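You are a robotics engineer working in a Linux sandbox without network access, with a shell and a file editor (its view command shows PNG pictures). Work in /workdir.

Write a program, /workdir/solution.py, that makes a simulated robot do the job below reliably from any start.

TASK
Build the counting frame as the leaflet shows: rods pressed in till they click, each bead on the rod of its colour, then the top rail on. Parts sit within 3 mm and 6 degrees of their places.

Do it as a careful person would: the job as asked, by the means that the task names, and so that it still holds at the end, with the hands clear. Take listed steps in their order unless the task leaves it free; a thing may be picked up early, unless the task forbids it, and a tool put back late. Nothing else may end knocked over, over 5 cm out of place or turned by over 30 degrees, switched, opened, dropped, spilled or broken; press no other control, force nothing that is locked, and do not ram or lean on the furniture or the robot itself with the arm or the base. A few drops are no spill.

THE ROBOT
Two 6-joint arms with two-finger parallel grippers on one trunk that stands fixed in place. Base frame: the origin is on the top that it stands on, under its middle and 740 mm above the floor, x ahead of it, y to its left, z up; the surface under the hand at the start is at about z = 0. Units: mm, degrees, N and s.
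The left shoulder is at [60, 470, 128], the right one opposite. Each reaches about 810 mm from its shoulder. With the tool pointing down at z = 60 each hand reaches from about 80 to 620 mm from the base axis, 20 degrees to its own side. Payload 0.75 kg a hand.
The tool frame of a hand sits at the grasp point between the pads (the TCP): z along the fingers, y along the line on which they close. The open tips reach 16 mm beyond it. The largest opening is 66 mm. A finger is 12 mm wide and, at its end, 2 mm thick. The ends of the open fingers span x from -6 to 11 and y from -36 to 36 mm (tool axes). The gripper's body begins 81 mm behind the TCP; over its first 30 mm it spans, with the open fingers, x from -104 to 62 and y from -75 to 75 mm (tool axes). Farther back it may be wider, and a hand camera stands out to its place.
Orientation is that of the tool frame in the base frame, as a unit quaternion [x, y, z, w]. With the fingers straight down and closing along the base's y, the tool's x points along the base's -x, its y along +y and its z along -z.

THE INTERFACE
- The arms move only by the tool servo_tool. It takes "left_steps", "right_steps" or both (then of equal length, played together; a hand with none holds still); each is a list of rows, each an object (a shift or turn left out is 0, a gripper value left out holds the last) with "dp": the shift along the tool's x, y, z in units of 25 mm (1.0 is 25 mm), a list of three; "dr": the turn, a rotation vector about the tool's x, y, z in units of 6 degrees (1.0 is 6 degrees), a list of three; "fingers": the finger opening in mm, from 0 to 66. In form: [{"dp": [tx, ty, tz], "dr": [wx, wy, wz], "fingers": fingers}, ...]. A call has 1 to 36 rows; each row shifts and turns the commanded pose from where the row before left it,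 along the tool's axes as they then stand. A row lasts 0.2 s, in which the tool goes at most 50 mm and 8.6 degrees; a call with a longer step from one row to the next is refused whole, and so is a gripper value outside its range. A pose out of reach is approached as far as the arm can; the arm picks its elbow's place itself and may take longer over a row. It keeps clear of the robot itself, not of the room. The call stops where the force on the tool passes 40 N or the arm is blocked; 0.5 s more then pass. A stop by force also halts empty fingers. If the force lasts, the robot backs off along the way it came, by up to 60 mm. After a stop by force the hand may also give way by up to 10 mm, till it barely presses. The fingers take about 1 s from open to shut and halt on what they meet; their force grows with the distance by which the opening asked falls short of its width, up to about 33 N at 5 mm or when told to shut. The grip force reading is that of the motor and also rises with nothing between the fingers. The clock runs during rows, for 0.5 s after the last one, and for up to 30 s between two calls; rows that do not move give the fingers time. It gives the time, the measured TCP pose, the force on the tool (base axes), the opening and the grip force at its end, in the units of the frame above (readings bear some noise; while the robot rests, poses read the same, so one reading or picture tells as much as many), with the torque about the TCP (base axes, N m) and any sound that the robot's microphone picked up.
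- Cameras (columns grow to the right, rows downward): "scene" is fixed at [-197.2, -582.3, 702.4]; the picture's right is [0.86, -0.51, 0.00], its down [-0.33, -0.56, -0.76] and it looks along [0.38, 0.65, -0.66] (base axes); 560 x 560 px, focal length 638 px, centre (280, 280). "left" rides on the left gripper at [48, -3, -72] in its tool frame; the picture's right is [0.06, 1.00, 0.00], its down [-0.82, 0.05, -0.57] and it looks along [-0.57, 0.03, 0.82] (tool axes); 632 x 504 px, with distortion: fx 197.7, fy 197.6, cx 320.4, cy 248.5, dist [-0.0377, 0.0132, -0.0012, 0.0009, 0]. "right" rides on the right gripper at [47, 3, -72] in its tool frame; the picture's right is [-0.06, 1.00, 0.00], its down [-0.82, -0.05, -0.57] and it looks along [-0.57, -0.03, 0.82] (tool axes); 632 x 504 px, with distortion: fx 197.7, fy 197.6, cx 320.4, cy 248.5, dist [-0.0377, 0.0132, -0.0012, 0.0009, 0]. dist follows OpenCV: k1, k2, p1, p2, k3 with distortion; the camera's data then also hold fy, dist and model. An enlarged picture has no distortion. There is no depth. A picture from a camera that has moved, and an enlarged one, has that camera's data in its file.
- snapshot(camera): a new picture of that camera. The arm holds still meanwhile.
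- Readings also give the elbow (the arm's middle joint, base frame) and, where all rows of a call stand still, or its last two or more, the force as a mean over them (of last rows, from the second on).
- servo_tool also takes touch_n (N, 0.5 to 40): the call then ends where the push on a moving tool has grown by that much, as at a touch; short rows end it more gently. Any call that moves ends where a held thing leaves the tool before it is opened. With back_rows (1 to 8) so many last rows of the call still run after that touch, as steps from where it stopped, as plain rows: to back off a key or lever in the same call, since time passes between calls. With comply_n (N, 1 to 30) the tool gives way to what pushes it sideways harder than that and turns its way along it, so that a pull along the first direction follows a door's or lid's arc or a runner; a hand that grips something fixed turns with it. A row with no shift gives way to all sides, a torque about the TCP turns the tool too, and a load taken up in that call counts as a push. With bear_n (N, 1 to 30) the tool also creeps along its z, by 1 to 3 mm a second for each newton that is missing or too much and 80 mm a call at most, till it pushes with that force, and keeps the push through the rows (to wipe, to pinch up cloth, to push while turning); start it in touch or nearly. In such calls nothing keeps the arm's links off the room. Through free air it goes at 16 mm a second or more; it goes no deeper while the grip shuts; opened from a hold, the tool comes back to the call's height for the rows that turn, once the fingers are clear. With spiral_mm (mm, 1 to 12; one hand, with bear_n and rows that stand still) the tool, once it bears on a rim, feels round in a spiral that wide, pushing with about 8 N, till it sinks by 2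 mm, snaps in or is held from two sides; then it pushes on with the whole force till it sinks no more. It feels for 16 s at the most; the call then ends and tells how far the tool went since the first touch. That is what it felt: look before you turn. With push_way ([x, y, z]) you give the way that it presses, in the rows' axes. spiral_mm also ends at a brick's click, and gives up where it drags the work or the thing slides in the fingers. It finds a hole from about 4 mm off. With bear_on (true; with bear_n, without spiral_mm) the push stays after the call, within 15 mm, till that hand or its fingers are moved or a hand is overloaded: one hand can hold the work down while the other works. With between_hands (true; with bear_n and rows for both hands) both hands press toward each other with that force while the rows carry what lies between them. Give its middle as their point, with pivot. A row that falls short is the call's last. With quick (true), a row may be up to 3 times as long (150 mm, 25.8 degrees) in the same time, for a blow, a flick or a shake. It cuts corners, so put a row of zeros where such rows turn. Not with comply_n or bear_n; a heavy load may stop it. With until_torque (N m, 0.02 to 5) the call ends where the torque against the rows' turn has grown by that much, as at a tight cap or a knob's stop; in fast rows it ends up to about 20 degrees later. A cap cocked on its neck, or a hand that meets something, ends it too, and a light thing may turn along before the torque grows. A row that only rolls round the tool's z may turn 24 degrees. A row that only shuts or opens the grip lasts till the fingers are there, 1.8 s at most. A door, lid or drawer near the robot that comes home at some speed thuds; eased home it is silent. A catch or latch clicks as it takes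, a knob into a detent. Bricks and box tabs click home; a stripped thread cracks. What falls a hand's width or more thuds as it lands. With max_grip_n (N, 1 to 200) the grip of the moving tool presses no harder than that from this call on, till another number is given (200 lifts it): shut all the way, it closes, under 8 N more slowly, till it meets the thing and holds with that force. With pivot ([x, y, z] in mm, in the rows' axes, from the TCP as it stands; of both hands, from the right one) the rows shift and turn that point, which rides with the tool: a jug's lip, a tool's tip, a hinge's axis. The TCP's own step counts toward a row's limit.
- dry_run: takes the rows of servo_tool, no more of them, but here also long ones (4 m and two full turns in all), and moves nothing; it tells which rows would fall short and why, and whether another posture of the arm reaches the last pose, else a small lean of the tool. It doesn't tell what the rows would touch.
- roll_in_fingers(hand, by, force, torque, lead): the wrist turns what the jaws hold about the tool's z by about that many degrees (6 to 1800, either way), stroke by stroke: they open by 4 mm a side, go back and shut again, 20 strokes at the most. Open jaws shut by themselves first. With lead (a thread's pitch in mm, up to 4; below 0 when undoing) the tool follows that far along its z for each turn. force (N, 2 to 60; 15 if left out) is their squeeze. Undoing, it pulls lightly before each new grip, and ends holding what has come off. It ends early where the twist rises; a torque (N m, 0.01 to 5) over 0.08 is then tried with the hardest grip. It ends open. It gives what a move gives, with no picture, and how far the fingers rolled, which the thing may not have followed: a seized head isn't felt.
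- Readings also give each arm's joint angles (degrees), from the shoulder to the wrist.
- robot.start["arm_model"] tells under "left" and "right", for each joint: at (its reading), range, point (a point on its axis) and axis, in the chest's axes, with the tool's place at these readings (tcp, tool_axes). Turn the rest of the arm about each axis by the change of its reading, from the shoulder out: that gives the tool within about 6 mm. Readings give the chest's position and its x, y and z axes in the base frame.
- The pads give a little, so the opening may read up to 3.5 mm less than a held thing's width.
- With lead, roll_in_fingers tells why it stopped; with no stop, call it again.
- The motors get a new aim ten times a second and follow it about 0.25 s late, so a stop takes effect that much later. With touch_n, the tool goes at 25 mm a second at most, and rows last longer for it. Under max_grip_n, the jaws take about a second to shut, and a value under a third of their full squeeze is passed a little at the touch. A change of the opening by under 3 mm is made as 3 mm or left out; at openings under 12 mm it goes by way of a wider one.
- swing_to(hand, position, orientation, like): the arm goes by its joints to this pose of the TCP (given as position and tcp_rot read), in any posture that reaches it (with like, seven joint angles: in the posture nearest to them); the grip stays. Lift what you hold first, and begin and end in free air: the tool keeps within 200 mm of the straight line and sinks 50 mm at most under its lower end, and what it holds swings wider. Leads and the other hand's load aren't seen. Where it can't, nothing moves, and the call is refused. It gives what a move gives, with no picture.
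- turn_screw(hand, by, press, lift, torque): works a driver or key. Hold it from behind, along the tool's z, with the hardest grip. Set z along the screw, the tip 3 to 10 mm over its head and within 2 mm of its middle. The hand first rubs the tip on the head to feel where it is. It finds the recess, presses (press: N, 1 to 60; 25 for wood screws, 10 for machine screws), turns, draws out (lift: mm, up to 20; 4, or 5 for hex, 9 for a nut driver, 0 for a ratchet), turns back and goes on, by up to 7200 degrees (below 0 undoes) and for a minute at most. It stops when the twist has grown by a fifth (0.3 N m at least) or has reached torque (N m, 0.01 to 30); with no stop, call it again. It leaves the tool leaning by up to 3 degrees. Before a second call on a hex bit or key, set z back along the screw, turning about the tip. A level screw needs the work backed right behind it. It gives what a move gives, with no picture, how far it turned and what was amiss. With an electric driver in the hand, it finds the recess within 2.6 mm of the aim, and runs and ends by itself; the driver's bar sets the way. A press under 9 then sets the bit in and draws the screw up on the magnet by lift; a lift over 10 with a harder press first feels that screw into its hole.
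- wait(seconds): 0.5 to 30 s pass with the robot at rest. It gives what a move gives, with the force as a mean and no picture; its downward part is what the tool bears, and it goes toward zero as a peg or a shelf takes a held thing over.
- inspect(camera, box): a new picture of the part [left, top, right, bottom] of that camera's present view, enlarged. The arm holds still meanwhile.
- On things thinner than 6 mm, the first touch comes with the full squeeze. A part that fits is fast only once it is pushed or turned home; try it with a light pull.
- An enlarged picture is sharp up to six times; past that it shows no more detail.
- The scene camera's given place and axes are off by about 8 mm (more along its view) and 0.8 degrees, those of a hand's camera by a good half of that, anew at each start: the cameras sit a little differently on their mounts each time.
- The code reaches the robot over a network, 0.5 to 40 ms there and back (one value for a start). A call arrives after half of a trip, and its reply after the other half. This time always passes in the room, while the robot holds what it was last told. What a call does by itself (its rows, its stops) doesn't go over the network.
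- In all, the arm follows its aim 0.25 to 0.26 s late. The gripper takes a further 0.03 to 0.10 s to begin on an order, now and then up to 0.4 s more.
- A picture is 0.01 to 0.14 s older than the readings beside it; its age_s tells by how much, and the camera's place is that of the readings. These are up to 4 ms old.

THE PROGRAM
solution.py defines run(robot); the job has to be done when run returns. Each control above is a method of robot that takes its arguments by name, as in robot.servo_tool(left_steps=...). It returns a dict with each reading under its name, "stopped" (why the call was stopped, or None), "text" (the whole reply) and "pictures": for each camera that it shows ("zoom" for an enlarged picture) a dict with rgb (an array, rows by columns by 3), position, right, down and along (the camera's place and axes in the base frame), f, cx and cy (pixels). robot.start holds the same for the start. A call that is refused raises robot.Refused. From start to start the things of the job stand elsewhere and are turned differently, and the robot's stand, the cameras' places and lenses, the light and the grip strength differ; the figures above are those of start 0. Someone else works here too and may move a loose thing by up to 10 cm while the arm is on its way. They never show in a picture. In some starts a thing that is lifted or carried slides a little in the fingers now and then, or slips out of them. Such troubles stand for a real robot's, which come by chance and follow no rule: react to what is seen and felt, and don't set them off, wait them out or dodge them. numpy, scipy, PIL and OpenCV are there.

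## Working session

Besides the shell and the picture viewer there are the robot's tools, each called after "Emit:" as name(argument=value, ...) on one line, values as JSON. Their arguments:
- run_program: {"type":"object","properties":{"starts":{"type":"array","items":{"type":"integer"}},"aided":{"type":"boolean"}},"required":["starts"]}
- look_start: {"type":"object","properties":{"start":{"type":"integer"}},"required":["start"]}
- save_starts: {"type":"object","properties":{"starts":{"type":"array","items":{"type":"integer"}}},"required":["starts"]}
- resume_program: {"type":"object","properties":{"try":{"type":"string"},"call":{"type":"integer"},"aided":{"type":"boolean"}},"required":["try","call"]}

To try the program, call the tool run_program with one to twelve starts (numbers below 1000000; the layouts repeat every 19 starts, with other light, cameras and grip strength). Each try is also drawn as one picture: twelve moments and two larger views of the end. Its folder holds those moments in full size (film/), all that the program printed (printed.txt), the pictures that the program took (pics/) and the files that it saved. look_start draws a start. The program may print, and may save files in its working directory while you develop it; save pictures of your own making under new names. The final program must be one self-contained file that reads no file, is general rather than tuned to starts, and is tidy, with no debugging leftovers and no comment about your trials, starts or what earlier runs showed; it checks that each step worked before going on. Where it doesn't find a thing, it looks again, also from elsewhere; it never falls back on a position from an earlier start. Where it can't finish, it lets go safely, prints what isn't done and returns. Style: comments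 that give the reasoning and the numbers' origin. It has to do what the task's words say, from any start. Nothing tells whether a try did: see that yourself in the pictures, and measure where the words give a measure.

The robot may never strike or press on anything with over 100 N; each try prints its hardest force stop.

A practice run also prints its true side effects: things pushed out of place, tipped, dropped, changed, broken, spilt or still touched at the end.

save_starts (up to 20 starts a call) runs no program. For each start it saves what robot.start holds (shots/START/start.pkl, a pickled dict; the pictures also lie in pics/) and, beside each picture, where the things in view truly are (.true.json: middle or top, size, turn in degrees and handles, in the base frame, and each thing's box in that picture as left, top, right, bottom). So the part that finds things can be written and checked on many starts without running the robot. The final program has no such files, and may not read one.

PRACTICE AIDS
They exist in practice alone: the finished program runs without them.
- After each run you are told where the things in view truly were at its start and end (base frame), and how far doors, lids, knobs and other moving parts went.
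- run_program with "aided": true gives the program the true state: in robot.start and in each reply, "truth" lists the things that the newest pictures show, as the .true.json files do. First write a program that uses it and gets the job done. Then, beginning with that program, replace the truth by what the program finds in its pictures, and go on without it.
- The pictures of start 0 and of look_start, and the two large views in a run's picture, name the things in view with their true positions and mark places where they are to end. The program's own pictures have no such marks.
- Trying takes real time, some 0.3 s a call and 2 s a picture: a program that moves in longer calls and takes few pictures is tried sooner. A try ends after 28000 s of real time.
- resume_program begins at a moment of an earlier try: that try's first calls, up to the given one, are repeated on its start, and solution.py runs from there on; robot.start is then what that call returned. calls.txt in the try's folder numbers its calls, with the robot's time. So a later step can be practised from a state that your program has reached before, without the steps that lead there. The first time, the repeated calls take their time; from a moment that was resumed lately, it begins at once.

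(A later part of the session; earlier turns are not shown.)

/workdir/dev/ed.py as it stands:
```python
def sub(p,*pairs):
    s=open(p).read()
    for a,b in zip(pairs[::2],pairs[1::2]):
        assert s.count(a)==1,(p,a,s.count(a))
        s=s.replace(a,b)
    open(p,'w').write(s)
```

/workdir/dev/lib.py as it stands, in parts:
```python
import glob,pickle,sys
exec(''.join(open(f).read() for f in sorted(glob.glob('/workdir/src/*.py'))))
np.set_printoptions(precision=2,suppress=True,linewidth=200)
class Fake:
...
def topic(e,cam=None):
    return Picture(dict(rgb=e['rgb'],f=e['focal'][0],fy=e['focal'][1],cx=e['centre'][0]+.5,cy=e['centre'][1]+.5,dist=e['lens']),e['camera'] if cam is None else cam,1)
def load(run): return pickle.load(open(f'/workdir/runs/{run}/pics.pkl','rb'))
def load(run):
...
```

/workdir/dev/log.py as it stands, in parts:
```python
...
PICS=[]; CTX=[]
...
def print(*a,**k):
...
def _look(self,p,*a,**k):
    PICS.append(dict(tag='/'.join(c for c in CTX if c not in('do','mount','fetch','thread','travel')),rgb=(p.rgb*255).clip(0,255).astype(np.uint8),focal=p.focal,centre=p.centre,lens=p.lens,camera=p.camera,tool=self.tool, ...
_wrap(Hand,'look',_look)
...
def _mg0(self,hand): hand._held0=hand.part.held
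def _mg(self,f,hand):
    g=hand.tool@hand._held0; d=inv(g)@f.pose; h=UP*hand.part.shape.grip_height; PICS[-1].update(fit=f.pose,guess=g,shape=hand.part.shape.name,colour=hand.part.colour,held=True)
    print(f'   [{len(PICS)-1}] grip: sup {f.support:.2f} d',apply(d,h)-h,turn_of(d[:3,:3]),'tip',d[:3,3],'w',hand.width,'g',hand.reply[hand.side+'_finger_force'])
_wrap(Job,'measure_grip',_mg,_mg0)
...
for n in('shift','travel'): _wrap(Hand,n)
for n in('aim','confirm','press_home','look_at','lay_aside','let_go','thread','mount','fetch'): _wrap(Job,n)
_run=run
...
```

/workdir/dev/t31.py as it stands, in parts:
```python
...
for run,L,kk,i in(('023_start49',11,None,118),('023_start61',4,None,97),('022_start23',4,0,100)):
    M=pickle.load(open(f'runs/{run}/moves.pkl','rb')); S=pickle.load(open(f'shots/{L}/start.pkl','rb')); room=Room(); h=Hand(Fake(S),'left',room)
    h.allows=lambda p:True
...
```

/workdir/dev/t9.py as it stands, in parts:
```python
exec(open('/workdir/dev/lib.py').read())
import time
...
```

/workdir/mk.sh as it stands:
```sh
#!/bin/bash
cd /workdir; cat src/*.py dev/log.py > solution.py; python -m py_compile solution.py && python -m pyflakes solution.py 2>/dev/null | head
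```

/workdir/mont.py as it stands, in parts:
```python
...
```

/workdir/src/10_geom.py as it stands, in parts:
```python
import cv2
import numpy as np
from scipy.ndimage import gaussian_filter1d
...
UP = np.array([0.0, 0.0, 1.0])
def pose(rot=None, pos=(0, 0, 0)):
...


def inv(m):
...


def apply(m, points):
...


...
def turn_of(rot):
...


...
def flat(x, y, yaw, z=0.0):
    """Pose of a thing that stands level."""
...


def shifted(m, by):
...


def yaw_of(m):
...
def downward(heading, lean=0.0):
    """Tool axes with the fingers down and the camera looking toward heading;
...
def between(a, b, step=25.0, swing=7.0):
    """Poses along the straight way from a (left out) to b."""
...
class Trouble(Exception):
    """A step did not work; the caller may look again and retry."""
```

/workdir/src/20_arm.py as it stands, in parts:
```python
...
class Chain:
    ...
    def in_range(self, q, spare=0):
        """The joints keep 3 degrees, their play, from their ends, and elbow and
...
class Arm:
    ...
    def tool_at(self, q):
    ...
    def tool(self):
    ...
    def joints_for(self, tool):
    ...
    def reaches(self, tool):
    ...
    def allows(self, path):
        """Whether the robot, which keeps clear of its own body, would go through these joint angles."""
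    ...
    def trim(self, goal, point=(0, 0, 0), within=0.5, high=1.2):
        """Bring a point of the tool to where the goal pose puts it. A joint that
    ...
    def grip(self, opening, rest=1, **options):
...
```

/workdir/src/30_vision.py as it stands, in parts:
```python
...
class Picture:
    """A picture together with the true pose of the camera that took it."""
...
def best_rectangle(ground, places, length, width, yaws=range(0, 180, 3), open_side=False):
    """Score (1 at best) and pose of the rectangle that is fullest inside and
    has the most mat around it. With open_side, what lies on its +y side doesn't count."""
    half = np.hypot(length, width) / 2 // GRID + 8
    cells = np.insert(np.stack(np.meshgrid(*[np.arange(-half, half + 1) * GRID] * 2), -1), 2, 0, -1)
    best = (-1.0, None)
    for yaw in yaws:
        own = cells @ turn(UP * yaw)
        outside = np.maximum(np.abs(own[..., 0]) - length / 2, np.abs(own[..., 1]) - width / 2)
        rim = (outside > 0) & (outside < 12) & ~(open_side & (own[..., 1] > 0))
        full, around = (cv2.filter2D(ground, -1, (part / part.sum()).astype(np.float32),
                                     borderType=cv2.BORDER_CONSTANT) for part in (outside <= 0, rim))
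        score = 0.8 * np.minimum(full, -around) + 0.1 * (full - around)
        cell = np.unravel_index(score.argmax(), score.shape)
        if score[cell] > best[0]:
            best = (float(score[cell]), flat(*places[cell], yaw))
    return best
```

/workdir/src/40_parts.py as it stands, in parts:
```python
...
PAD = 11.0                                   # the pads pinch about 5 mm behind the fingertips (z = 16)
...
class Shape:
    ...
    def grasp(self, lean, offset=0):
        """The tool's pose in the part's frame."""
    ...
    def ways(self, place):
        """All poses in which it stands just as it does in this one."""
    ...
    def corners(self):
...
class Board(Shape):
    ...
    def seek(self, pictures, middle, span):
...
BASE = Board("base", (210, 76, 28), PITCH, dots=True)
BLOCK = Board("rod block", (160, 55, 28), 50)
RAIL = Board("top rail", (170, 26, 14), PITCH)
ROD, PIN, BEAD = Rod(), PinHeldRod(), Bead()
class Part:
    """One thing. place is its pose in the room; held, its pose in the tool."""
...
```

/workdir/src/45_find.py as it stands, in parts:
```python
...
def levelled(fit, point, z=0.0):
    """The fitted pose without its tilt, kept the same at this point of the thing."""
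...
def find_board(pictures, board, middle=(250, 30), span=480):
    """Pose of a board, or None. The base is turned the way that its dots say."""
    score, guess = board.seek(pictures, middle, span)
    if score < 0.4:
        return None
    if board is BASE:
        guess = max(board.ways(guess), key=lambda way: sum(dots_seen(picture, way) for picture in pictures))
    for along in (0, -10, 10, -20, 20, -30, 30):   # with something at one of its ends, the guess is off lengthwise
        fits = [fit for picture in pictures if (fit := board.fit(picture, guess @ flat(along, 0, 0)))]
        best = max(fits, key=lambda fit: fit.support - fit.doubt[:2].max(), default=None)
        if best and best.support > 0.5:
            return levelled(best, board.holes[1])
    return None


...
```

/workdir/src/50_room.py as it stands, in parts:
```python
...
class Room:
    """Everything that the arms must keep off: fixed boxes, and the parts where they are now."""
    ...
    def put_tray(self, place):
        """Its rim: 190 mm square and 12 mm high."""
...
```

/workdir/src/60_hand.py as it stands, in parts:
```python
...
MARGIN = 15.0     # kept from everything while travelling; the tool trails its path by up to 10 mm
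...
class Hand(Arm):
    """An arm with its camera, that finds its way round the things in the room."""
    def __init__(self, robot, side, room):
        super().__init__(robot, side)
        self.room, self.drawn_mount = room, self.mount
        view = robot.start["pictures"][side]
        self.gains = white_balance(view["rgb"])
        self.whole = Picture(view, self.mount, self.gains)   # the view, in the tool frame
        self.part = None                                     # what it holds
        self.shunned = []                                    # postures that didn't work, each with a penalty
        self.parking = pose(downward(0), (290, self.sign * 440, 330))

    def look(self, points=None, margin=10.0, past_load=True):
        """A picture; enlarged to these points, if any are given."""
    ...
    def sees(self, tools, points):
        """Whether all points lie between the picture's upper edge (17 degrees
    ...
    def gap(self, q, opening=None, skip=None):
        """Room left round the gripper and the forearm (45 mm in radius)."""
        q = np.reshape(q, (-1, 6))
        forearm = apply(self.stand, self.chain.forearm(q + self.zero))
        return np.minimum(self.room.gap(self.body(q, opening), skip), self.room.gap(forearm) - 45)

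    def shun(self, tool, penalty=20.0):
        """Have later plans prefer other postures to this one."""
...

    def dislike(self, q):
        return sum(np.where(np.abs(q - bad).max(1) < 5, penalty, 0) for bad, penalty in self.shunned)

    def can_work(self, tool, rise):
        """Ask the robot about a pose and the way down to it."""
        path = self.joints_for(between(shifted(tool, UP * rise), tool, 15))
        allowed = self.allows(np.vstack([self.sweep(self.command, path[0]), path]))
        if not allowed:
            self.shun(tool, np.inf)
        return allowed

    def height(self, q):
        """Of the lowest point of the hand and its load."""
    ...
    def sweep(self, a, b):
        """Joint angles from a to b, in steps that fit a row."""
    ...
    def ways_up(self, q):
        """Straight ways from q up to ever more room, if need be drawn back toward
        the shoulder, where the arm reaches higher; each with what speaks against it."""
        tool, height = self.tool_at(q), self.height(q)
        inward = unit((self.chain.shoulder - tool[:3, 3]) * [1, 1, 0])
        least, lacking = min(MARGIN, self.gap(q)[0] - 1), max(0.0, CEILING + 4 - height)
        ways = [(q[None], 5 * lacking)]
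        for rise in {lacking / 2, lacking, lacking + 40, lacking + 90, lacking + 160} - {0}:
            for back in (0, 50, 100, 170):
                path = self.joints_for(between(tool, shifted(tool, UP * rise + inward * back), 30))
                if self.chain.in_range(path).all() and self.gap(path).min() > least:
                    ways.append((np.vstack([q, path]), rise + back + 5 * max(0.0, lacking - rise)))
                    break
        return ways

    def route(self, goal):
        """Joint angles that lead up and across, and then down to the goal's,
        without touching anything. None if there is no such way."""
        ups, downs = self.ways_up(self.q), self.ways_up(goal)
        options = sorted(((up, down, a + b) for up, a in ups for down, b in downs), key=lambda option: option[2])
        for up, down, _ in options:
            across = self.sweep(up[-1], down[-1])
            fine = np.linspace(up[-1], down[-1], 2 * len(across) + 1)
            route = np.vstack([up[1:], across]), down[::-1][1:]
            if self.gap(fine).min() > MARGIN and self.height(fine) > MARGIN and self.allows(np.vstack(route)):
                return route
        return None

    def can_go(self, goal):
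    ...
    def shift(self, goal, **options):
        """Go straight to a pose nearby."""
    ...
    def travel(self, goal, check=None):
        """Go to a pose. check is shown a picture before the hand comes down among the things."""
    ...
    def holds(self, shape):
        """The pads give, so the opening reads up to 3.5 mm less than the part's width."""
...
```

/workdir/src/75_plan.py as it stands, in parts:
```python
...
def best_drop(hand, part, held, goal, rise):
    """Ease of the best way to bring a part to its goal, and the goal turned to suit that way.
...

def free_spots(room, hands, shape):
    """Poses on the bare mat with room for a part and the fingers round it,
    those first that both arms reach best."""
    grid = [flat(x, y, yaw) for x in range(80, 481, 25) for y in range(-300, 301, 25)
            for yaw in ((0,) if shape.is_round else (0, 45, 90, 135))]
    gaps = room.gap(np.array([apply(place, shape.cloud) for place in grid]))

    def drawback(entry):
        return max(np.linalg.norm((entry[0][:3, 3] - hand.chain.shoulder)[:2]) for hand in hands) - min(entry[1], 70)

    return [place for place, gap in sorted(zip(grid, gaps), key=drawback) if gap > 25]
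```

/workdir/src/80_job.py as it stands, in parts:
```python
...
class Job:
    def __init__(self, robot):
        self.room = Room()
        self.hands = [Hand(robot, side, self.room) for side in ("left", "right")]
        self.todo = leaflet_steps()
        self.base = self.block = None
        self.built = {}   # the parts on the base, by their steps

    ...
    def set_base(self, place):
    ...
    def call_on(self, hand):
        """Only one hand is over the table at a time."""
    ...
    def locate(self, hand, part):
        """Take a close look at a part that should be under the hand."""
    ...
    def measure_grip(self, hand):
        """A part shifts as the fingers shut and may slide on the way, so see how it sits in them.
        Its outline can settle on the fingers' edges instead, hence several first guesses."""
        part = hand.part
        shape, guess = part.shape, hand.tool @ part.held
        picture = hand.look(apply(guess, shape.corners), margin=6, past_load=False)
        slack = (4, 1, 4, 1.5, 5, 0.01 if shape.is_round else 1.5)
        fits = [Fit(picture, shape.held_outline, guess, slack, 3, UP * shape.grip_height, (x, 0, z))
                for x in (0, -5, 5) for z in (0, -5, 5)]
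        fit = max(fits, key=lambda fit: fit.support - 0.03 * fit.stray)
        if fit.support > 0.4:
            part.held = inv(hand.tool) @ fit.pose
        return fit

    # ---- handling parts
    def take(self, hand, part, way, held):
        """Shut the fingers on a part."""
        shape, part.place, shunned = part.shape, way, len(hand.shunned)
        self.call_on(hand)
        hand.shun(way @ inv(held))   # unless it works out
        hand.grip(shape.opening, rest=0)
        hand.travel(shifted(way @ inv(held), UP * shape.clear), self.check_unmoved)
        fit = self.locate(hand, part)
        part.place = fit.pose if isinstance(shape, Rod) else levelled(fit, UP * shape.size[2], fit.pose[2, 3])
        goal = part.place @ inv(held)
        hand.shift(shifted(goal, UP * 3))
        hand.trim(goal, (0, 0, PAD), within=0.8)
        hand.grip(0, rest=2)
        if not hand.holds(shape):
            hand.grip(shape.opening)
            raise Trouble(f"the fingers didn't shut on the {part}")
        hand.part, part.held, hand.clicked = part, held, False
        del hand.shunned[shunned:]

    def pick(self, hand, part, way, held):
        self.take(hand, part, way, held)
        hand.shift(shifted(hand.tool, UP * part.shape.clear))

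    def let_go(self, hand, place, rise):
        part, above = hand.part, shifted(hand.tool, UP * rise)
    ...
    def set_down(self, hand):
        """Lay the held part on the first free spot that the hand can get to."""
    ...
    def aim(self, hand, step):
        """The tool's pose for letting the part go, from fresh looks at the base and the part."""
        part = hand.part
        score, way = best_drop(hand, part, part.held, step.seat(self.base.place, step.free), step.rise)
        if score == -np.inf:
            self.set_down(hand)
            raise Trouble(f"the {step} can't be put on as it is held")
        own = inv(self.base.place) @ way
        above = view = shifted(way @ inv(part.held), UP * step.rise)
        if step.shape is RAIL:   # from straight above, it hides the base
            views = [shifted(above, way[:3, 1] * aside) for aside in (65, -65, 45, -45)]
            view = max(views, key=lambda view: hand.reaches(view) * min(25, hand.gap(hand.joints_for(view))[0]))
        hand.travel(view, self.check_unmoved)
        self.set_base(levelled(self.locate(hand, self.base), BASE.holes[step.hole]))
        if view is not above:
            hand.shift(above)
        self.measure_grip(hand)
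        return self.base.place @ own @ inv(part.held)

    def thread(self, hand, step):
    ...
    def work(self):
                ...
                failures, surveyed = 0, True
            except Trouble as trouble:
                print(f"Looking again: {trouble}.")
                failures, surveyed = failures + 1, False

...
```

View /workdir/v/a.png

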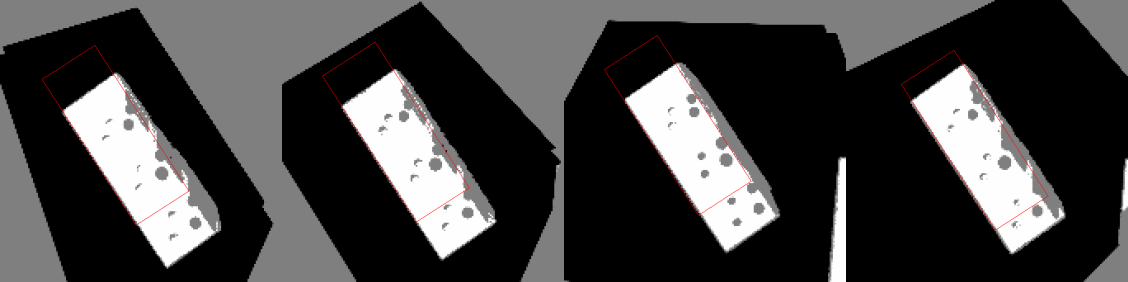

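```bash
cd /workdir && export PYTHONPATH=dev:$PYTHONPATH && cp -r src /tmp/src_023 && python - <<'E'
from ed import sub
sub('src/30_vision.py','''    has the most mat around it. With open_side, what lies on its +y side doesn't count."""
''','''    has the most mat around it. With open_side, what lies on its +y side doesn't count."""

    def mean_over(part):
        """Cells that aren't seen, as in deep shade, are left out as long as they are few."""
        total, seen = (cv2.filter2D(values, -1, (part / part.sum()).astype(np.float32),
                                    borderType=cv2.BORDER_CONSTANT) for values in (ground, np.abs(ground)))
        return total / np.maximum(seen, 0.6)

''','''        full, around = (cv2.filter2D(ground, -1, (part / part.sum()).astype(np.float32),
                                     borderType=cv2.BORDER_CONSTANT) for part in (outside <= 0, rim))
        score = 0.8 * np.minimum(full, -around) + 0.1 * (full - around)
''','''        full, around = mean_over(outside <= 0), mean_over(rim)
        score = 0.5 * np.minimum(full, -around) + 0.25 * (full - around)
''')
sub('src/45_find.py','''    for along in (0, -10, 10, -20, 20, -30, 30):   # with something at one of its ends, the guess is off lengthwise
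        fits = [fit for picture in pictures if (fit := board.fit(picture, guess @ flat(along, 0, 0)))]
        best = max(fits, key=lambda fit: fit.support - fit.doubt[:2].max(), default=None)
        if best and best.support > 0.5:
            return levelled(best, board.holes[1])
    return None
''','''    # With something at one of its ends, the guess is off lengthwise.
    fits = [fit for picture in pictures for along in (0, -10, 10, -20, 20)
            if (fit := board.fit(picture, guess @ flat(along, 0, 0)))]
    best = max(fits, key=lambda fit: fit.support - fit.doubt[:2].max(), default=None)
    return levelled(best, board.holes[1]) if best and best.support > 0.5 else None
''')
sub('src/60_hand.py','''        """Room left round the gripper and the forearm (45 mm in radius)."""
        q = np.reshape(q, (-1, 6))
        forearm = apply(self.stand, self.chain.forearm(q + self.zero))
        return np.minimum(self.room.gap(self.body(q, opening), skip), self.room.gap(forearm) - 45)
''','''        """Room left round the gripper and the forearm (45 mm in radius). The robot
        keeps the gripper, but not its load, off its own shoulder, which catches
        things up to 100 mm from its axis once they are 60 mm up."""
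        q = np.reshape(q, (-1, 6))
        body, forearm = self.body(q, opening), apply(self.stand, self.chain.forearm(q + self.zero))
        gap = np.minimum(self.room.gap(body, skip), self.room.gap(forearm) - 45)
        if self.part and not opening:
            load = body[:, -len(self.part.shape.cloud):]
            aside = np.linalg.norm(load[..., :2] - self.chain.shoulder[:2], axis=2)
            gap = np.minimum(gap, np.maximum(aside - 100, 60 - load[..., 2]).min(1))
        return gap
''','''        """Ask the robot about a pose and the way down to it."""
        path = self.joints_for(between(shifted(tool, UP * rise), tool, 15))
        allowed = self.allows(np.vstack([self.sweep(self.command, path[0]), path]))
''','''        """Whether there is a roomy way to above a pose, and the robot allows the way down to it."""
        above = shifted(tool, UP * rise)
        route = self.route(self.joints_for(above), MARGIN + 3)
        allowed = route and self.allows(np.vstack([*route, self.joints_for(between(above, tool, 15))]))
''','''        the shoulder, where the arm reaches higher; each with what speaks against it."""''',
'''        the shoulder, where the arm reaches higher, or first out from under it;
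        each with what speaks against it."""''',
'''            for back in (0, 50, 100, 170):
                path = self.joints_for(between(tool, shifted(tool, UP * rise + inward * back), 30))
                if self.chain.in_range(path).all() and self.gap(path).min() > least:
                    ways.append((np.vstack([q, path]), rise + back + 5 * max(0.0, lacking - rise)))
                    break
''','''            for out, back in ((0, 0), (0, 50), (0, 100), (0, 170), (55, 0), (90, 0)):
                corner = shifted(tool, -inward * out)
                path = between(corner, shifted(corner, UP * rise + inward * back), 30)
                # The tool trails its path, so it waits at the corner.
                path = self.joints_for(np.vstack([between(tool, corner, 15), [corner] * 2, path]) if out else path)
                if self.chain.in_range(path).all() and self.gap(path).min() > least:
                    ways.append((np.vstack([q, path]), rise + back + out + 5 * max(0.0, lacking - rise)))
                    break
''','''    def route(self, goal):
        """Joint angles that lead up and across, and then down to the goal's,
        without touching anything. None if there is no such way."""
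        ups, downs = self.ways_up(self.q), self.ways_up(goal)
        options = sorted(((up, down, a + b) for up, a in ups for down, b in downs), key=lambda option: option[2])
        for up, down, _ in options:
            across = self.sweep(up[-1], down[-1])
            fine = np.linspace(up[-1], down[-1], 2 * len(across) + 1)
            route = np.vstack([up[1:], across]), down[::-1][1:]
            if self.gap(fine).min() > MARGIN and self.height(fine) > MARGIN and self.allows(np.vstack(route)):
                return route
        return None
''','''    def route(self, goal, margin=MARGIN):
        """Joint angles that lead up and across, if need be by way of the open middle,
        and then down to the goal's, without touching anything. None if there is no such way."""
        ups, downs = self.ways_up(self.q), self.ways_up(goal)
        middle = np.r_[self.joints_for(self.open_middle)[:5], (self.q[5] + goal[5]) / 2]
        options = sorted(((up, down, via, a + b + 300 * len(via)) for up, a in ups for down, b in downs
                          for via in ([], [middle])), key=lambda option: option[3])
        for up, down, via, _ in options:
            stops = [up[-1], *via, down[-1]]
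            across = np.vstack([self.sweep(a, b) for a, b in zip(stops, stops[1:])])
            fine = np.vstack([up[-1], across, (np.vstack([up[-1], across[:-1]]) + across) / 2])
            route = np.vstack([up[1:], across]), down[::-1][1:]
            if self.gap(fine).min() > margin and self.height(fine) > margin and self.allows(np.vstack(route)):
                return route
        return None
''','''        self.parking = pose(downward(0), (290, self.sign * 440, 330))
''','''        self.parking = pose(downward(0), (290, self.sign * 440, 330))
        self.open_middle = pose(downward(0), (250, self.sign * 180, 310))
''')
sub('src/80_job.py','''        if fit.support > 0.4:
            part.held = inv(hand.tool) @ fit.pose
        return fit
''','''        if fit.support < 0.5:
            return None
        part.held = inv(hand.tool) @ fit.pose
        return fit
''','''        hand.shift(shifted(hand.tool, UP * part.shape.clear))

    def let_go''','''        hand.shift(shifted(hand.tool, UP * 30))   # out of the block or the tray

    def let_go''',
'''        above = view = shifted(way @ inv(part.held), UP * step.rise)
        if step.shape is RAIL:   # from straight above, it hides the base
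            views = [shifted(above, way[:3, 1] * aside) for aside in (65, -65, 45, -45)]
            view = max(views, key=lambda view: hand.reaches(view) * min(25, hand.gap(hand.joints_for(view))[0]))
        hand.travel(view, self.check_unmoved)
        self.set_base(levelled(self.locate(hand, self.base), BASE.holes[step.hole]))
        if view is not above:
            hand.shift(above)
        self.measure_grip(hand)
        return self.base.place @ own @ inv(part.held)
''','''        above = shifted(way @ inv(part.held), UP * step.rise)
        view = view_past_rail(hand, above, self.base.place) if step.shape is RAIL else above
        with hand.trying(view):
            hand.travel(view, self.check_unmoved)
            self.set_base(levelled(self.locate(hand, self.base), BASE.holes[step.hole]))
        planned = part.held
        if not self.measure_grip(hand):
            self.set_down(hand)
            raise Trouble(f"the {step} has twisted in the fingers")
        if view is not above or np.linalg.norm(turn_of(planned[:3, :3].T @ part.held[:3, :3])) > 4:
            hand.shift(shifted(self.base.place @ own @ inv(part.held), UP * step.rise))
        return self.base.place @ own @ inv(part.held)
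''','''        shape, part.place, shunned = part.shape, way, len(hand.shunned)
        self.call_on(hand)
        hand.shun(way @ inv(held))   # unless it works out
        hand.grip(shape.opening, rest=0)
        hand.travel(shifted(way @ inv(held), UP * shape.clear), self.check_unmoved)
        fit = self.locate(hand, part)
        part.place = fit.pose if isinstance(shape, Rod) else levelled(fit, UP * shape.size[2], fit.pose[2, 3])
        goal = part.place @ inv(held)
        hand.shift(shifted(goal, UP * 3))
        hand.trim(goal, (0, 0, PAD), within=0.8)
        hand.grip(0, rest=2)
        if not hand.holds(shape):
            hand.grip(shape.opening)
            raise Trouble(f"the fingers didn't shut on the {part}")
        hand.part, part.held, hand.clicked = part, held, False
        del hand.shunned[shunned:]
''','''        shape, part.place = part.shape, way
        self.call_on(hand)
        hand.grip(shape.opening, rest=0)
        with hand.trying(way @ inv(held)):
            hand.travel(shifted(way @ inv(held), UP * shape.clear), self.check_unmoved)
            fit = self.locate(hand, part)
            part.place = fit.pose if isinstance(shape, Rod) else levelled(fit, UP * shape.size[2], fit.pose[2, 3])
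            goal = part.place @ inv(held)
            hand.shift(shifted(goal, UP * 3))
            hand.trim(goal, (0, 0, PAD), within=0.8)
            hand.grip(0, rest=2)
            if not hand.holds(shape):
                hand.grip(shape.opening)
                raise Trouble(f"the fingers didn't shut on the {part}")
        hand.part, part.held, hand.clicked = part, held, False
''','''        self.room = Room()
''','''        self.room, self.troubles = Room(), (Trouble, robot.Refused)
''','''            except Trouble as trouble:
                print(f"Looking''','''            except self.troubles as trouble:
                print(f"Looking''','''            except Trouble as trouble:
                print(f"Not cl''','''            except self.troubles as trouble:
                print(f"Not cl''')
sub('src/60_hand.py','''    def dislike(self, q):''','''    @contextmanager
    def trying(self, tool):
        """Shun this posture if what is done from it goes wrong."""
        try:
            yield
        except Trouble:
            self.shun(tool)
            raise

    def dislike(self, q):''')
sub('src/10_geom.py','import cv2\n','from contextlib import contextmanager\n\nimport cv2\n')
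sub('src/75_plan.py','''def free_spots(''','''def view_past_rail(hand, above, base):
    """From straight above the base, the held rail hides it. Gives a pose beside
    that one from which one end of the base and much of its top are to be seen."""
    offsets = np.array([(x, y, 0) for x in (0, -30, 30, -60, 60) for y in (-85, 85, -60, 60)])
    views = shifted(above, offsets @ base[:3, :3].T)
    q, top = hand.joints_for(views), apply(base, BASE.corners[:4])
    score = (40 * (hand.sees(views, top[[0, 3]]) | hand.sees(views, top[[1, 2]]))
             + 30 * np.mean([hand.sees(views, dot[None]) for dot in apply(base, BASE.dots)], 0)
             + np.abs(offsets) @ [-0.1, 0.3, 0] - hand.dislike(q))
    return views[np.where(hand.chain.in_range(q, 2) & (hand.gap(q) > MARGIN), score, -np.inf).argmax()]


def free_spots(''')
sub('dev/log.py','''def _mg(self,f,hand):
''','''def _mg(self,f,hand):
    if f is None: print(f'   [{len(PICS)-1}] grip: NONE'); PICS[-1].update(fit=hand.tool@hand._held0,guess=hand.tool@hand._held0,shape=hand.part.shape.name,held=True); return
''','''tool=self.tool,side''','''clear=np.packbits(p.clear) if self.part else None,tool=self.tool,side''',"'press_home',","'press_home','set_down',")
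sub('dev/lib.py','''    return Picture(dict(rgb=e['rgb'],f=e['focal'][0],fy=e['focal'][1],cx=e['centre'][0]+.5,cy=e['centre'][1]+.5,dist=e['lens']),e['camera'] if cam is None else cam,1)
''','''    p=Picture(dict(rgb=e['rgb'],f=e['focal'][0],fy=e['focal'][1],cx=e['centre'][0]+.5,cy=e['centre'][1]+.5,dist=e['lens']),e['camera'] if cam is None else cam,1)
    if e.get('clear') is not None: p.clear=np.unpackbits(e['clear'])[:p.clear.size].reshape(p.clear.shape)
    return p
''',"for f in sorted(glob.glob('/workdir/src/*.py'))","for f in sorted(glob.glob(__import__('os').environ.get('SRC','/workdir/src')+'/*.py'))")
E
cat > dev/t34.py <<'E'
# regression of the survey finders on recorded pictures
from lib import *
import os,time,itertools
from multiprocessing import Pool
def one(run):
    P=load(run); out=[]
    for tag,g in itertools.groupby(enumerate(P),lambda x:x[1]['tag']):
        g=list(g)
        if tag=='survey':
            ps=[topic(e) for _,e in g]; t=time.time(); r=[]
            for b in(BASE,BLOCK,RAIL):
                s=b.seek(ps,(250,30),480)[0]; f=find_board(ps,b); r.append('%.2f '%s+('-' if f is None else '%.0f,%.0f,%.0f'%(f[0,3],f[1,3],yaw_of(f)%(360 if b is BASE else 180))))
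            for fn in(find_tray,find_leaflet):
                f=fn(ps); r.append('-' if f is None else '%.0f,%.0f,%.0f'%(f[0,3],f[1,3],yaw_of(f)))
            out.append(f'{run} {g[0][0]} '+' | '.join(r)+' t%.0f'%(time.time()-t))
            if len(out)>=int(os.environ.get('N',2)): break
    return out
if __name__=='__main__':
    cv2.setNumThreads(1)
    runs=[os.path.basename(r) for a in sys.argv[1:] for r in sorted(glob.glob(f'runs/{a}*'))]
    for o in Pool(2).imap(one,runs): print('\n'.join(o))
E
SRC=/tmp/src_023 python dev/t34.py 023 > v/o.txt; python dev/t34.py 023 > v/n.txt; paste -d'\n' v/o.txt v/n.txt
```

```text
023_start35 17 0.74 206,249,278 | 0.78 331,241,84 | 0.84 333,-46,90 | 120,-218,12 | 402,-28,-92 t11
023_start35 17 0.89 206,249,278 | 0.90 331,241,84 | 0.93 333,-46,90 | 120,-218,12 | 402,-30,-92 t24
023_start35 83 0.72 212,243,277 | 0.75 330,244,83 | 0.81 333,-45,90 | 118,-222,15 | 402,-26,-92 t11
023_start35 83 0.88 212,243,277 | 0.89 330,244,83 | 0.93 333,-45,90 | 118,-222,15 | 402,-30,-92 t23
023_start40 19 0.82 415,44,25 | 0.78 531,322,88 | 0.86 335,334,139 | 344,-220,30 | 592,-8,-90 t12
023_start40 19 0.93 415,44,25 | 0.95 531,322,88 | 0.95 335,334,139 | 344,-220,30 | 592,-8,-90 t25
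023_start43 18 0.83 257,11,197 | 0.83 375,310,61 | 0.82 327,144,19 | 238,-238,57 | 536,68,-88 t12
023_start43 18 0.96 257,11,197 | 0.94 375,310,61 | 0.93 327,144,19 | 238,-238,57 | 536,68,-88 t23
023_start46 18 0.86 276,30,327 | 0.81 338,282,71 | 0.82 109,233,30 | 160,-270,12 | 444,-27,-84 t11
023_start46 18 0.96 276,30,327 | 0.90 338,282,71 | 0.93 109,233,30 | 160,-270,12 | 444,-21,-84 t23
023_start49 17 0.78 223,95,19 | 0.75 261,301,72 | 0.73 107,301,117 | 116,-188,30 | 368,37,-94 t12
023_start49 17 0.90 223,95,19 | 0.88 261,301,72 | 0.95 107,301,117 | 116,-188,30 | 368,37,-94 t23
023_start49 41 0.80 224,95,19 | 0.72 260,303,72 | 0.73 107,301,117 | 116,-190,33 | 368,37,-94 t11
023_start49 41 0.92 224,95,19 | 0.85 260,303,72 | 0.95 107,301,117 | 116,-190,33 | 368,35,-94 t22
023_start50 34 0.87 228,177,55 | 0.84 411,258,94 | 0.88 456,57,93 | 242,-124,78 | 514,-17,-96 t12
023_start50 34 0.96 228,177,55 | 0.97 411,258,94 | 0.97 456,57,93 | 242,-124,78 | 514,-13,-96 t22
023_start50 84 0.83 230,176,54 | 0.84 408,261,94 | 0.86 456,57,93 | 242,-124,78 | 514,-17,-96 t12
023_start50 84 0.97 230,176,54 | 0.95 408,261,94 | 0.99 456,57,93 | 242,-124,78 | 514,-13,-96 t21
023_start51 23 0.81 336,45,167 | 0.80 426,288,107 | 0.81 227,289,132 | 230,-262,27 | 526,-75,-86 t12
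023_start51 23 0.92 336,45,167 | 0.94 426,288,107 | 0.97 227,289,132 | 230,-262,27 | 526,-75,-86 t22
023_start51 104 0.79 338,50,167 | 0.36 - | 0.26 - | 230,-262,27 | 526,-73,-86 t11
023_start51 104 0.96 338,50,167 | 0.55 - | 0.43 - | 230,-262,27 | 526,-73,-86 t22
023_start53 18 0.85 283,62,300 | 0.78 396,302,99 | 0.83 143,290,103 | 378,-222,21 | 488,158,-88 t11
023_start53 18 0.97 283,62,300 | 0.94 396,302,99 | 0.95 143,290,103 | 378,-222,21 | 488,166,-88 t21
023_start55 18 0.85 251,-14,232 | 0.85 365,212,130 | 0.89 126,237,73 | 174,-266,81 | 500,90,-98 t12
023_start55 18 0.96 251,-14,232 | 0.96 365,212,130 | 0.98 126,237,73 | 174,-266,81 | 500,88,-98 t21
023_start58 18 0.84 261,51,98 | 0.83 380,169,76 | 0.85 246,316,39 | 302,-202,84 | 536,-16,-88 t12
023_start58 18 0.97 261,51,98 | 0.95 380,169,76 | 0.97 246,316,39 | 302,-202,84 | 536,-4,-88 t22
023_start58 80 0.68 263,51,99 | 0.84 379,172,76 | 0.84 245,316,39 | 302,-202,84 | 536,-8,-88 t11
023_start58 80 0.98 263,51,99 | 0.95 379,172,76 | 0.97 245,316,39 | 302,-202,84 | 536,-6,-88 t22
023_start61 18 0.81 184,26,109 | 0.83 305,288,92 | 0.69 114,321,127 | 198,-268,12 | 404,22,-78 t12
023_start61 18 0.92 184,26,109 | 0.96 305,288,92 | 0.92 114,321,127 | 198,-268,12 | 404,24,-78 t21
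023_start61 101 0.78 176,22,117 | 0.41 - | 0.31 - | 198,-268,12 | 404,24,-78 t13
023_start61 101 0.98 176,22,117 | 0.54 - | 0.44 - | 198,-268,12 | 404,24,-78 t22
023_start64 17 0.85 164,104,64 | 0.84 328,219,83 | 0.88 183,345,51 | 218,-182,33 | 438,70,-90 t11
023_start64 17 0.96 164,104,64 | 0.95 328,219,83 | 1.00 183,345,51 | 218,-182,33 | 438,72,-90 t22
023_start64 67 0.83 165,104,63 | 0.85 325,222,83 | 0.89 183,345,51 | 218,-182,33 | 438,70,-90 t11
023_start64 67 0.97 165,104,63 | 0.98 325,222,83 | 0.99 183,345,51 | 218,-182,33 | 438,70,-90 t20
```

```bash
cd /workdir && ./mk.sh
```

```text
(no output)
```

Emit:
run_program(starts=[49,50,61,35])

```text
start 49: the program ran to its end; ended at 831 s after 846 calls; force stops 0; side effects: none; picture: runs/024_start49/film.png
truly, at the start (base frame, mm): counting frame base middle [215.0, 94.0, 14.0], turned 19.0 degrees; top rail middle [99.0, 301.0, 7.0], turned 117.0 degrees; bead middle [30.0, -171.0, 12.0], turned -59.0 degrees; bead middle [57.0, -221.0, 12.0], turned -59.0 degrees; bead middle [86.0, -268.0, 12.0], turned -59.0 degrees; bead middle [74.0, -141.0, 12.0], turned -59.0 degrees; bead middle [108.0, -186.0, 12.0], turned -59.0 degrees; bead middle [136.0, -241.0, 12.0], turned -59.0 degrees; bead middle [129.0, -108.0, 12.0], turned -59.0 degrees; bead middle [160.0, -161.0, 12.0], turned -59.0 degrees; bead middle [186.0, -209.0, 12.0], turned -59.0 degrees; rod middle [268.0, 348.0, 69.0], turned -108.0 degrees; rod middle [253.0, 301.0, 69.0], turned -108.0 degrees; rod middle [238.0, 253.0, 69.0], turned -108.0 degrees; leaflet middle [454.0, 28.0, 133.0], turned -94.0 degrees; rod block middle [253.0, 301.0, 14.0], turned -108.0 degrees
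truly, at the end (base frame, mm): counting frame base middle [218.0, 94.0, 14.0], turned 17.0 degrees; top rail middle [218.0, 94.0, 123.0], turned -163.0 degrees; bead middle [277.0, 112.0, 81.0], turned -102.0 degrees; bead middle [159.0, 76.0, 66.0], turned -11.0 degrees; bead middle [218.0, 93.0, 51.0], turned -178.0 degrees; bead middle [158.0, 75.0, 51.0], turned -115.0 degrees; bead middle [277.0, 112.0, 51.0], turned -71.0 degrees; bead middle [277.0, 112.0, 66.0], turned -147.0 degrees; bead middle [218.0, 94.0, 36.0], turned 19.0 degrees; bead middle [277.0, 112.0, 36.0], turned -91.0 degrees; bead middle [159.0, 76.0, 36.0], turned -89.0 degrees; rod middle [277.0, 112.0, 70.0], turned -151.0 degrees; rod middle [218.0, 94.0, 70.0], turned -90.0 degrees; rod middle [159.0, 76.0, 70.0], turned -91.0 degrees; rod block middle [251.0, 302.0, 14.0], turned -108.0 degrees; bead tray middle [107.0, -190.0, 6.0], turned -59.0 degrees
Looking again: the right hand finds no free way.
Looking again: the yellow bead at the yellow dot can't be put on as it is held.
The counting frame is built.

start 50: the program ran to its end; ended at 717 s after 776 calls; force stops 0; side effects: none; picture: runs/024_start50/film.png
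truly, at the start (base frame, mm): counting frame base middle [224.0, 177.0, 14.0], turned 55.0 degrees; top rail middle [452.0, 58.0, 7.0], turned -87.0 degrees; bead middle [194.0, -58.0, 12.0], turned -101.0 degrees; bead middle [180.0, -113.0, 12.0], turned -101.0 degrees; bead middle [170.0, -167.0, 12.0], turned -101.0 degrees; bead middle [247.0, -66.0, 12.0], turned -101.0 degrees; bead middle [242.0, -122.0, 12.0], turned -101.0 degrees; bead middle [226.0, -182.0, 12.0], turned -101.0 degrees; bead middle [310.0, -79.0, 12.0], turned -101.0 degrees; bead middle [297.0, -138.0, 12.0], turned -101.0 degrees; bead middle [284.0, -192.0, 12.0], turned -101.0 degrees; rod middle [403.0, 308.0, 69.0], turned -85.0 degrees; rod middle [407.0, 258.0, 69.0], turned -85.0 degrees; rod middle [411.0, 209.0, 69.0], turned -85.0 degrees; bead tray middle [239.0, -124.0, 6.0], turned -101.0 degrees; rod block middle [407.0, 258.0, 14.0], turned -85.0 degrees
truly, at the end (base frame, mm): counting frame base middle [229.0, 171.0, 14.0], turned 53.0 degrees; top rail middle [229.0, 171.0, 123.0], turned 53.0 degrees; bead middle [267.0, 220.0, 51.0], turned -142.0 degrees; bead middle [192.0, 121.0, 51.0], turned -79.0 degrees; bead middle [229.0, 171.0, 51.0], turned -154.0 degrees; bead middle [192.0, 121.0, 36.0], turned -119.0 degrees; bead middle [266.0, 220.0, 66.0], turned -64.0 degrees; bead middle [228.0, 171.0, 36.0], turned -141.0 degrees; bead middle [267.0, 220.0, 81.0], turned -124.0 degrees; bead middle [192.0, 121.0, 66.0], turned -79.0 degrees; rod middle [266.0, 220.0, 70.0], turned -94.0 degrees; rod middle [229.0, 171.0, 70.0], turned -63.0 degrees; rod middle [192.0, 121.0, 70.0], turned -93.0 degrees; rod block middle [403.0, 261.0, 14.0], turned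 -86.0 degrees
Looking again: the blue bead isn't where it was.
The counting frame is built.

start 61: the program ran to its end; ended at 619 s after 670 calls; force stops 0; side effects: frame rail is still touched; picture: runs/024_start61/film.png
truly, at the start (base frame, mm): counting frame base middle [190.0, 25.0, 14.0], turned 109.0 degrees; top rail middle [120.0, 320.0, 7.0], turned -53.0 degrees; bead middle [136.0, -226.0, 12.0], turned -79.0 degrees; bead middle [144.0, -282.0, 12.0], turned -79.0 degrees; bead middle [156.0, -336.0, 12.0], turned -79.0 degrees; bead middle [188.0, -213.0, 12.0], turned -79.0 degrees; bead middle [205.0, -267.0, 12.0], turned -79.0 degrees; bead middle [212.0, -328.0, 12.0], turned -79.0 degrees; bead middle [250.0, -201.0, 12.0], turned -79.0 degrees; bead middle [262.0, -261.0, 12.0], turned -79.0 degrees; bead middle [270.0, -315.0, 12.0], turned -79.0 degrees; rod middle [310.0, 336.0, 69.0], turned -88.0 degrees; rod middle [312.0, 286.0, 69.0], turned -88.0 degrees; rod middle [314.0, 236.0, 69.0], turned -88.0 degrees; leaflet middle [501.0, 41.0, 133.0], turned -78.0 degrees; bead tray middle [202.0, -270.0, 6.0], turned -79.0 degrees
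truly, at the end (base frame, mm): counting frame base middle [191.0, 25.0, 14.0], turned 109.0 degrees; top rail middle [186.0, 341.0, 38.0], turned -60.0 degrees; bead middle [171.0, 84.0, 81.0], turned -45.0 degrees; bead middle [211.0, -33.0, 51.0], turned -46.0 degrees; bead middle [190.0, 25.0, 51.0], turned -56.0 degrees; bead middle [210.0, -33.0, 36.0], turned -76.0 degrees; bead middle [170.0, 84.0, 51.0], turned -75.0 degrees; bead middle [170.0, 84.0, 66.0], turned -105.0 degrees; bead middle [190.0, 25.0, 36.0], turned -56.0 degrees; bead middle [171.0, 84.0, 36.0], turned -14.0 degrees; bead middle [210.0, -33.0, 66.0], turned -75.0 degrees; rod middle [171.0, 84.0, 70.0], turned -128.0 degrees; rod middle [191.0, 25.0, 70.0], turned -83.0 degrees; rod middle [211.0, -33.0, 70.0], turned -83.0 degrees; rod block middle [311.0, 287.0, 14.0], turned -88.0 degrees; bead tray middle [201.0, -270.0, 6.0], turned -78.0 degrees
Looking again: the top rail isn't where it was.
Looking again: the left hand finds no free way.
Looking again: the left hand finds no free way.
Looking again: the left hand finds no free way.
Looking again: the left hand finds no free way.
Not cleared away: there is no room to set the top rail down.
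Not done: top rail.

start 35: the program ran to its end; ended at 950 s after 983 calls; force stops 0; side effects: none; picture: runs/024_start35/film.png
truly, at the start (base frame, mm): counting frame base middle [199.0, 250.0, 14.0], turned -82.0 degrees; top rail middle [325.0, -46.0, 7.0], turned 90.0 degrees; bead middle [46.0, -177.0, 12.0], turned -77.0 degrees; bead middle [56.0, -232.0, 12.0], turned -77.0 degrees; bead middle [69.0, -286.0, 12.0], turned -77.0 degrees; bead middle [97.0, -162.0, 12.0], turned -77.0 degrees; bead middle [116.0, -215.0, 12.0], turned -77.0 degrees; bead middle [125.0, -276.0, 12.0], turned -77.0 degrees; bead middle [159.0, -148.0, 12.0], turned -77.0 degrees; bead middle [172.0, -207.0, 12.0], turned -77.0 degrees; bead middle [183.0, -261.0, 12.0], turned -77.0 degrees; rod middle [330.0, 291.0, 69.0], turned -96.0 degrees; rod middle [324.0, 241.0, 69.0], turned -96.0 degrees; rod middle [319.0, 192.0, 69.0], turned -96.0 degrees; leaflet middle [489.0, -31.0, 133.0], turned -93.0 degrees; rod block middle [324.0, 241.0, 14.0], turned -96.0 degrees
truly, at the end (base frame, mm): counting frame base middle [206.0, 244.0, 14.0], turned -82.0 degrees; top rail middle [206.0, 243.0, 123.0], turned 98.0 degrees; bead middle [215.0, 183.0, 51.0], turned 143.0 degrees; bead middle [197.0, 304.0, 66.0], turned -7.0 degrees; bead middle [206.0, 244.0, 51.0], turned -68.0 degrees; bead middle [198.0, 304.0, 36.0], turned -24.0 degrees; bead middle [215.0, 183.0, 36.0], turned 95.0 degrees; bead middle [215.0, 182.0, 81.0], turned -85.0 degrees; bead middle [206.0, 243.0, 36.0], turned -95.0 degrees; bead middle [215.0, 182.0, 66.0], turned -98.0 degrees; bead middle [197.0, 305.0, 51.0], turned -36.0 degrees; rod middle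 [214.0, 182.0, 70.0], turned -134.0 degrees; rod middle [206.0, 244.0, 70.0], turned -74.0 degrees; rod middle [197.0, 305.0, 70.0], turned -74.0 degrees; rod block middle [323.0, 243.0, 14.0], turned -97.0 degrees; bead tray middle [108.0, -222.0, 6.0], turned -77.0 degrees
Looking again: the top rail slipped out of the fingers.
The counting frame is built.
```

```bash
cd /workdir && export PYTHONPATH=dev:$PYTHONPATH && for r in 61 35; do echo == $r; sed -n '/STEP top rail/,$p' runs/024_start$r/log.txt | cut -c1-250 | head -24; done; echo == 49; grep -B9 -A3 "Looking again" runs/024_start49/log.txt | cut -c1-200
```

```text
== 61
STEP top rail t 550.7
  pick top rail left lean 20 at [113.6 321.    0. ] [ 65.  -6. 144.   5.  60.   9.]
Looking again: the top rail isn't where it was.
survey: [('base', [186.0, 26.0, 0.0]), ('rod block', [305.0, 287.0, 0.0]), ('top rail', [178.0, 341.0, 0.0])]
STEP top rail t 586.0
  pick top rail left lean 10 at [178.06 341.39   0.  ] [ 49. -10. 147.  -1.  52.  -7.]
   [105] locate top rail: sup 1.00 d [ 0.18 -0.15 -0.44] [-0.04  0.06  0.08]
   trim True [0.47 0.47 1.15] [0.11 0.11 0.14]
Looking again: the left hand finds no free way.
Looking again: the left hand finds no free way.
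Looking again: the left hand finds no free way.
Looking again: the left hand finds no free way.
Not cleared away: there is no room to set the top rail down.
Not done: top rail.
== 35
STEP top rail t 843.8
  pick top rail left lean 0 at [333.71 -45.42   0.  ] [ 62.  57.  37.   0.  88. -28.]
   [113] locate top rail: sup 1.00 d [-0.34 -1.31  0.41] [ 0.04 -0.03 -0.02]
   trim True [ 0.17 -0.13 -0.76] [-0.53 -0.64 -0.23]
   !! send ['do', 'fetch', 'shift', 'follow'] False stopped in row 5 (left hand): the held thing left the tool; the commanded pose is now the measured one [] t 859.4 [332.44 -44.84  46.21]
Looking again: the top rail slipped out of the fingers.
survey: [('base', [213.0, 244.0, 0.0]), ('rod block', [331.0, 243.0, 0.0]), ('top rail', [334.0, -44.0, 0.0])]
STEP top rail t 883.7
  pick top rail left lean 0 at [334.06 -44.11   0.  ] [ 62.  57.  38.   0.  87. -26.]
   [121] locate top rail: sup 1.00 d [-0.38 -1.51  0.38] [ 0.02 -0.01  0.04]
   trim True [0.32 0.27 0.39] [ 0.22 -0.02 -0.11]
   [122] locate base: sup 0.33 d [-0.27 -0.61  0.61] [ 0.16 -0.03  0.03]
   [123] grip: sup 0.81 d [ 0.2  -0.5   2.47] [ 0.13 -0.69  0.12] tip [ 0.29 -0.48  2.47] w 25.2 g 29.2
   trim True [-0.17  0.44 -0.75] [ 0.97  0.63 -0.15]
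   lower 0.3 click False F [-3.1  3.2  0.5] lat/z/Fz/est: 0.4/17/0/-1 0.4/15/-1/-1 0.4/14/-1/-2 0.1/12/-2/-2 0.2/12/1/1 0.2/10/1/-1 0.3/7/-1/-4 0.3/7/0/-1 0.4/5/0/-1 tilt [ 0.02 -0.01 -0.01]
   lower 5.6 click False F [-3.5  4.  14.6] lat/z/Fz/est: 0.2/4/1/-1 0.4/2/0/-1 0.2/1/2/-0 0.1/1/3/2 0.1/1/7/7 0.1/1/11/12 0.1/1/15/17 tilt [ 0.89  0.56 -0.07]
   [124] locate base: sup 0.88 d [-0.44  0.04  0.24] [ 0.11 -0.04 -0.01]
   [125] locate top rail: sup 0.86 d [ 0.1  -0.02  0.37] [ 0.02  0.02 -0.03]
The counting frame is built.
== 49
   [89] locate base: sup 0.81 d [ 0.09 -0.05  0.46] [ 0.06 -0.04  0.05]
   [90] grip: sup 0.85 d [0.09 0.22 0.93] [-0.28 -0.66 -0.  ] tip [0.17 0.19 0.93] w 31.8 g 28.5
   trim True [-0.3   0.24 -0.39] [ 0.67  0.34 -0.36]
   lower -0.5 click False F [-5.9  7.7  0. ] lat/z/Fz/est: 1.3/21/-3/-1 1.3/19/-2/-2 0.3/19/2/1 0.4/16/-0/-0 0.4/15/4/2 0.4/12/2/0 0.5/10/1/1 0.6/6/-1/-1 0.5/5/1/1 1.3/2/-0/-1 1.0/-1/0/-2 tilt [ 0.91 
   [91] locate base: sup 0.79 d [ 0.22 -0.54  0.1 ] [ 0.11 -0.06 -0.46]
STEP yellow bead at the yellow dot t 597.7
  pick yellow bead right lean 0 at [  39.63 -170.92    4.06] [ 95.   5. 128.  -4.  51.   6.]
   [94] locate yellow bead: sup 1.00 d [-1.63  0.2   0.38] [0.15 0.02 0.  ]
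   trim True [-0.32 -0.16  0.6 ] [-0.41  0.09 -0.02]
Looking again: the right hand finds no free way.
survey: [('base', [226.0, 95.0, 0.0]), ('yellow bead', [39.0, -173.0, 4.0]), ('rod block', [260.0, 303.0, 0.0]), ('top rail', [107.0, 301.0, 0.0])]
STEP yellow bead at the yellow dot t 643.5
   [102] grip: sup 0.96 d [ 0.37 -0.   -0.26] [ 0.05 -1.01 -0.  ] tip [ 0.5   0.   -0.25] w 33.0 g 27.2
   lower 1.3 click False F [-3.5 -4.3 13.4] lat/z/Fz/est: 0.3/3/3/-4 0.7/3/5/1 0.4/1/4/1 0.3/1/8/3 0.3/0/13/7 tilt [-0.37  0.33 -0.29]
Looking again: the yellow bead at the yellow dot can't be put on as it is held.
survey: [('base', [226.0, 94.0, 0.0]), ('rod block', [260.0, 303.0, 0.0]), ('top rail', [107.0, 302.0, 0.0]), ('yellow bead', [229.0, -298.0, 2.0])]
STEP yellow bead at the yellow dot t 701.3
  pick yellow bead right lean 0 at [ 228.57 -297.72    1.8 ] [ 48.  -5. 141.  -4.  47.   3.]
```

```bash
cd /workdir && export PYTHONPATH=dev:$PYTHONPATH && cat > dev/t32.py <<'E'
from lib import *
from t11 import layout,tp
def which(h,q):
    B,Pp=h.room.boxes,h.room.parts; out={}; q=np.reshape(q,(-1,6)); h.room.parts=[]
    for n in list(B):
        h.room.boxes={n:B[n]}
        out[n+'/body']=h.room.gap(h.body(q)).min(); out[n+'/fore']=h.room.gap(h.chain.forearm(q)).min()-45
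    h.room.boxes={}; out['shoulder']=h.gap(q).min()
    for p in Pp: h.room.parts=[p]; out[str(p)]=h.room.gap(h.body(q)).min()
    h.room.boxes,h.room.parts=B,Pp; k=min(out,key=out.get); return k,round(out[k])
def scene(L,side):
    S=pickle.load(open(f'shots/{L}/start.pkl','rb')); room=Room(); h=Hand(Fake(S),side,room); h.allows=lambda p:True
    return h,room
if __name__=='__main__':
    h,room=scene(11,'right'); room.put_tray(flat(116,-188,30)); base=Part(BASE,flat(226,95,19)); room.parts=[base]+[Part(ROD,base.place@pose(pos=(x,0,8))) for x in(-62,0,62)]
    b=Part(BEAD,flat(39.6,-171,0,4)); b.held=inv(BEAD.grasp(0)); h.part=b; h.width=32
    h.q=h.joints_for(shifted(h.tool_at(np.array([95,5,128,-4,51,6.])),UP*30)); print(h.tool[:3,3],which(h,h.q))
    for w,c in h.ways_up(h.q): print('   ',c,h.tool_at(w[-1])[:3,3].round(),which(h,w[-1]))
    for s in free_spots(room,[h,Hand(h.robot,'left',room)],BEAD)[:4]:
        sc,way=best_drop(h,b,b.held,s,40); g=h.joints_for(shifted(way@inv(b.held),UP*40)); print(s[:3,3],sc,g.round(),which(h,g),h.route(g) is not None,len(h.ways_up(g)))
E
python dev/t32.py
```

```text
[  45.41 -179.01   48.09] ('tray rim 1/body', 17)
    622.0446397869141 [  45. -179.   48.] ('tray rim 1/body', 17)
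    164.40892795738282 [  45. -179.  212.] ('mast/body', 24)
    284.40892795738284 [  45. -179.  332.] ('mast/body', 24)
    214.40892795738282 [  45. -179.  262.] ('mast/body', 24)
    124.40892795738282 [  45. -179.  172.] ('mast/body', 24)
    373.2267838721485 [  45. -179.  110.] ('mast/body', 24)
[230. -25.   0.] 13.826922269392837 [69. 28. 82.  0. 70. 39.] ('rod', 18) False 6
[230.   0.   0.] 11.096252461361843 [ 70.  33.  74.   0.  73. 130.] ('rod', 27) False 6
[255. -25.   0.] 13.909547775064926 [66. 30. 79.  0. 71. 36.] ('rod', 27) False 6
[255.   0.   0.] 13.42566403268193 [67. 35. 71.  0. 74. 52.] ('rod', 24) False 6
```

```bash
cd /workdir && export PYTHONPATH=dev:$PYTHONPATH && cat >> dev/t32.py <<'E'
    top=h.ways_up(h.q)[1][0][-1]; mid=np.r_[h.joints_for(h.open_middle)[:5],20]; print(top.round(),mid.round())
    for q in np.linspace(top,mid,8): print(h.tool_at(q)[:3,3].round(),which(h,q))
E
python dev/t32.py | tail -9
```

```text
[ 95. -10. 104.  -3.  90.   3.] [ 57.  -0.  75.   0. 106.  20.]
[  45. -179.  212.] ('mast/body', 24)
[  72. -169.  227.] ('mast/body', 8)
[ 100. -162.  241.] ('mast/body', 27)
[ 129. -158.  256.] ('mast foot/fore', 55)
[ 159. -158.  270.] ('mast foot/fore', 55)
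[ 190. -162.  283.] ('mast foot/fore', 55)
[ 220. -169.  297.] ('mast foot/fore', 55)
[ 250. -180.  310.] ('mast foot/fore', 55)
```

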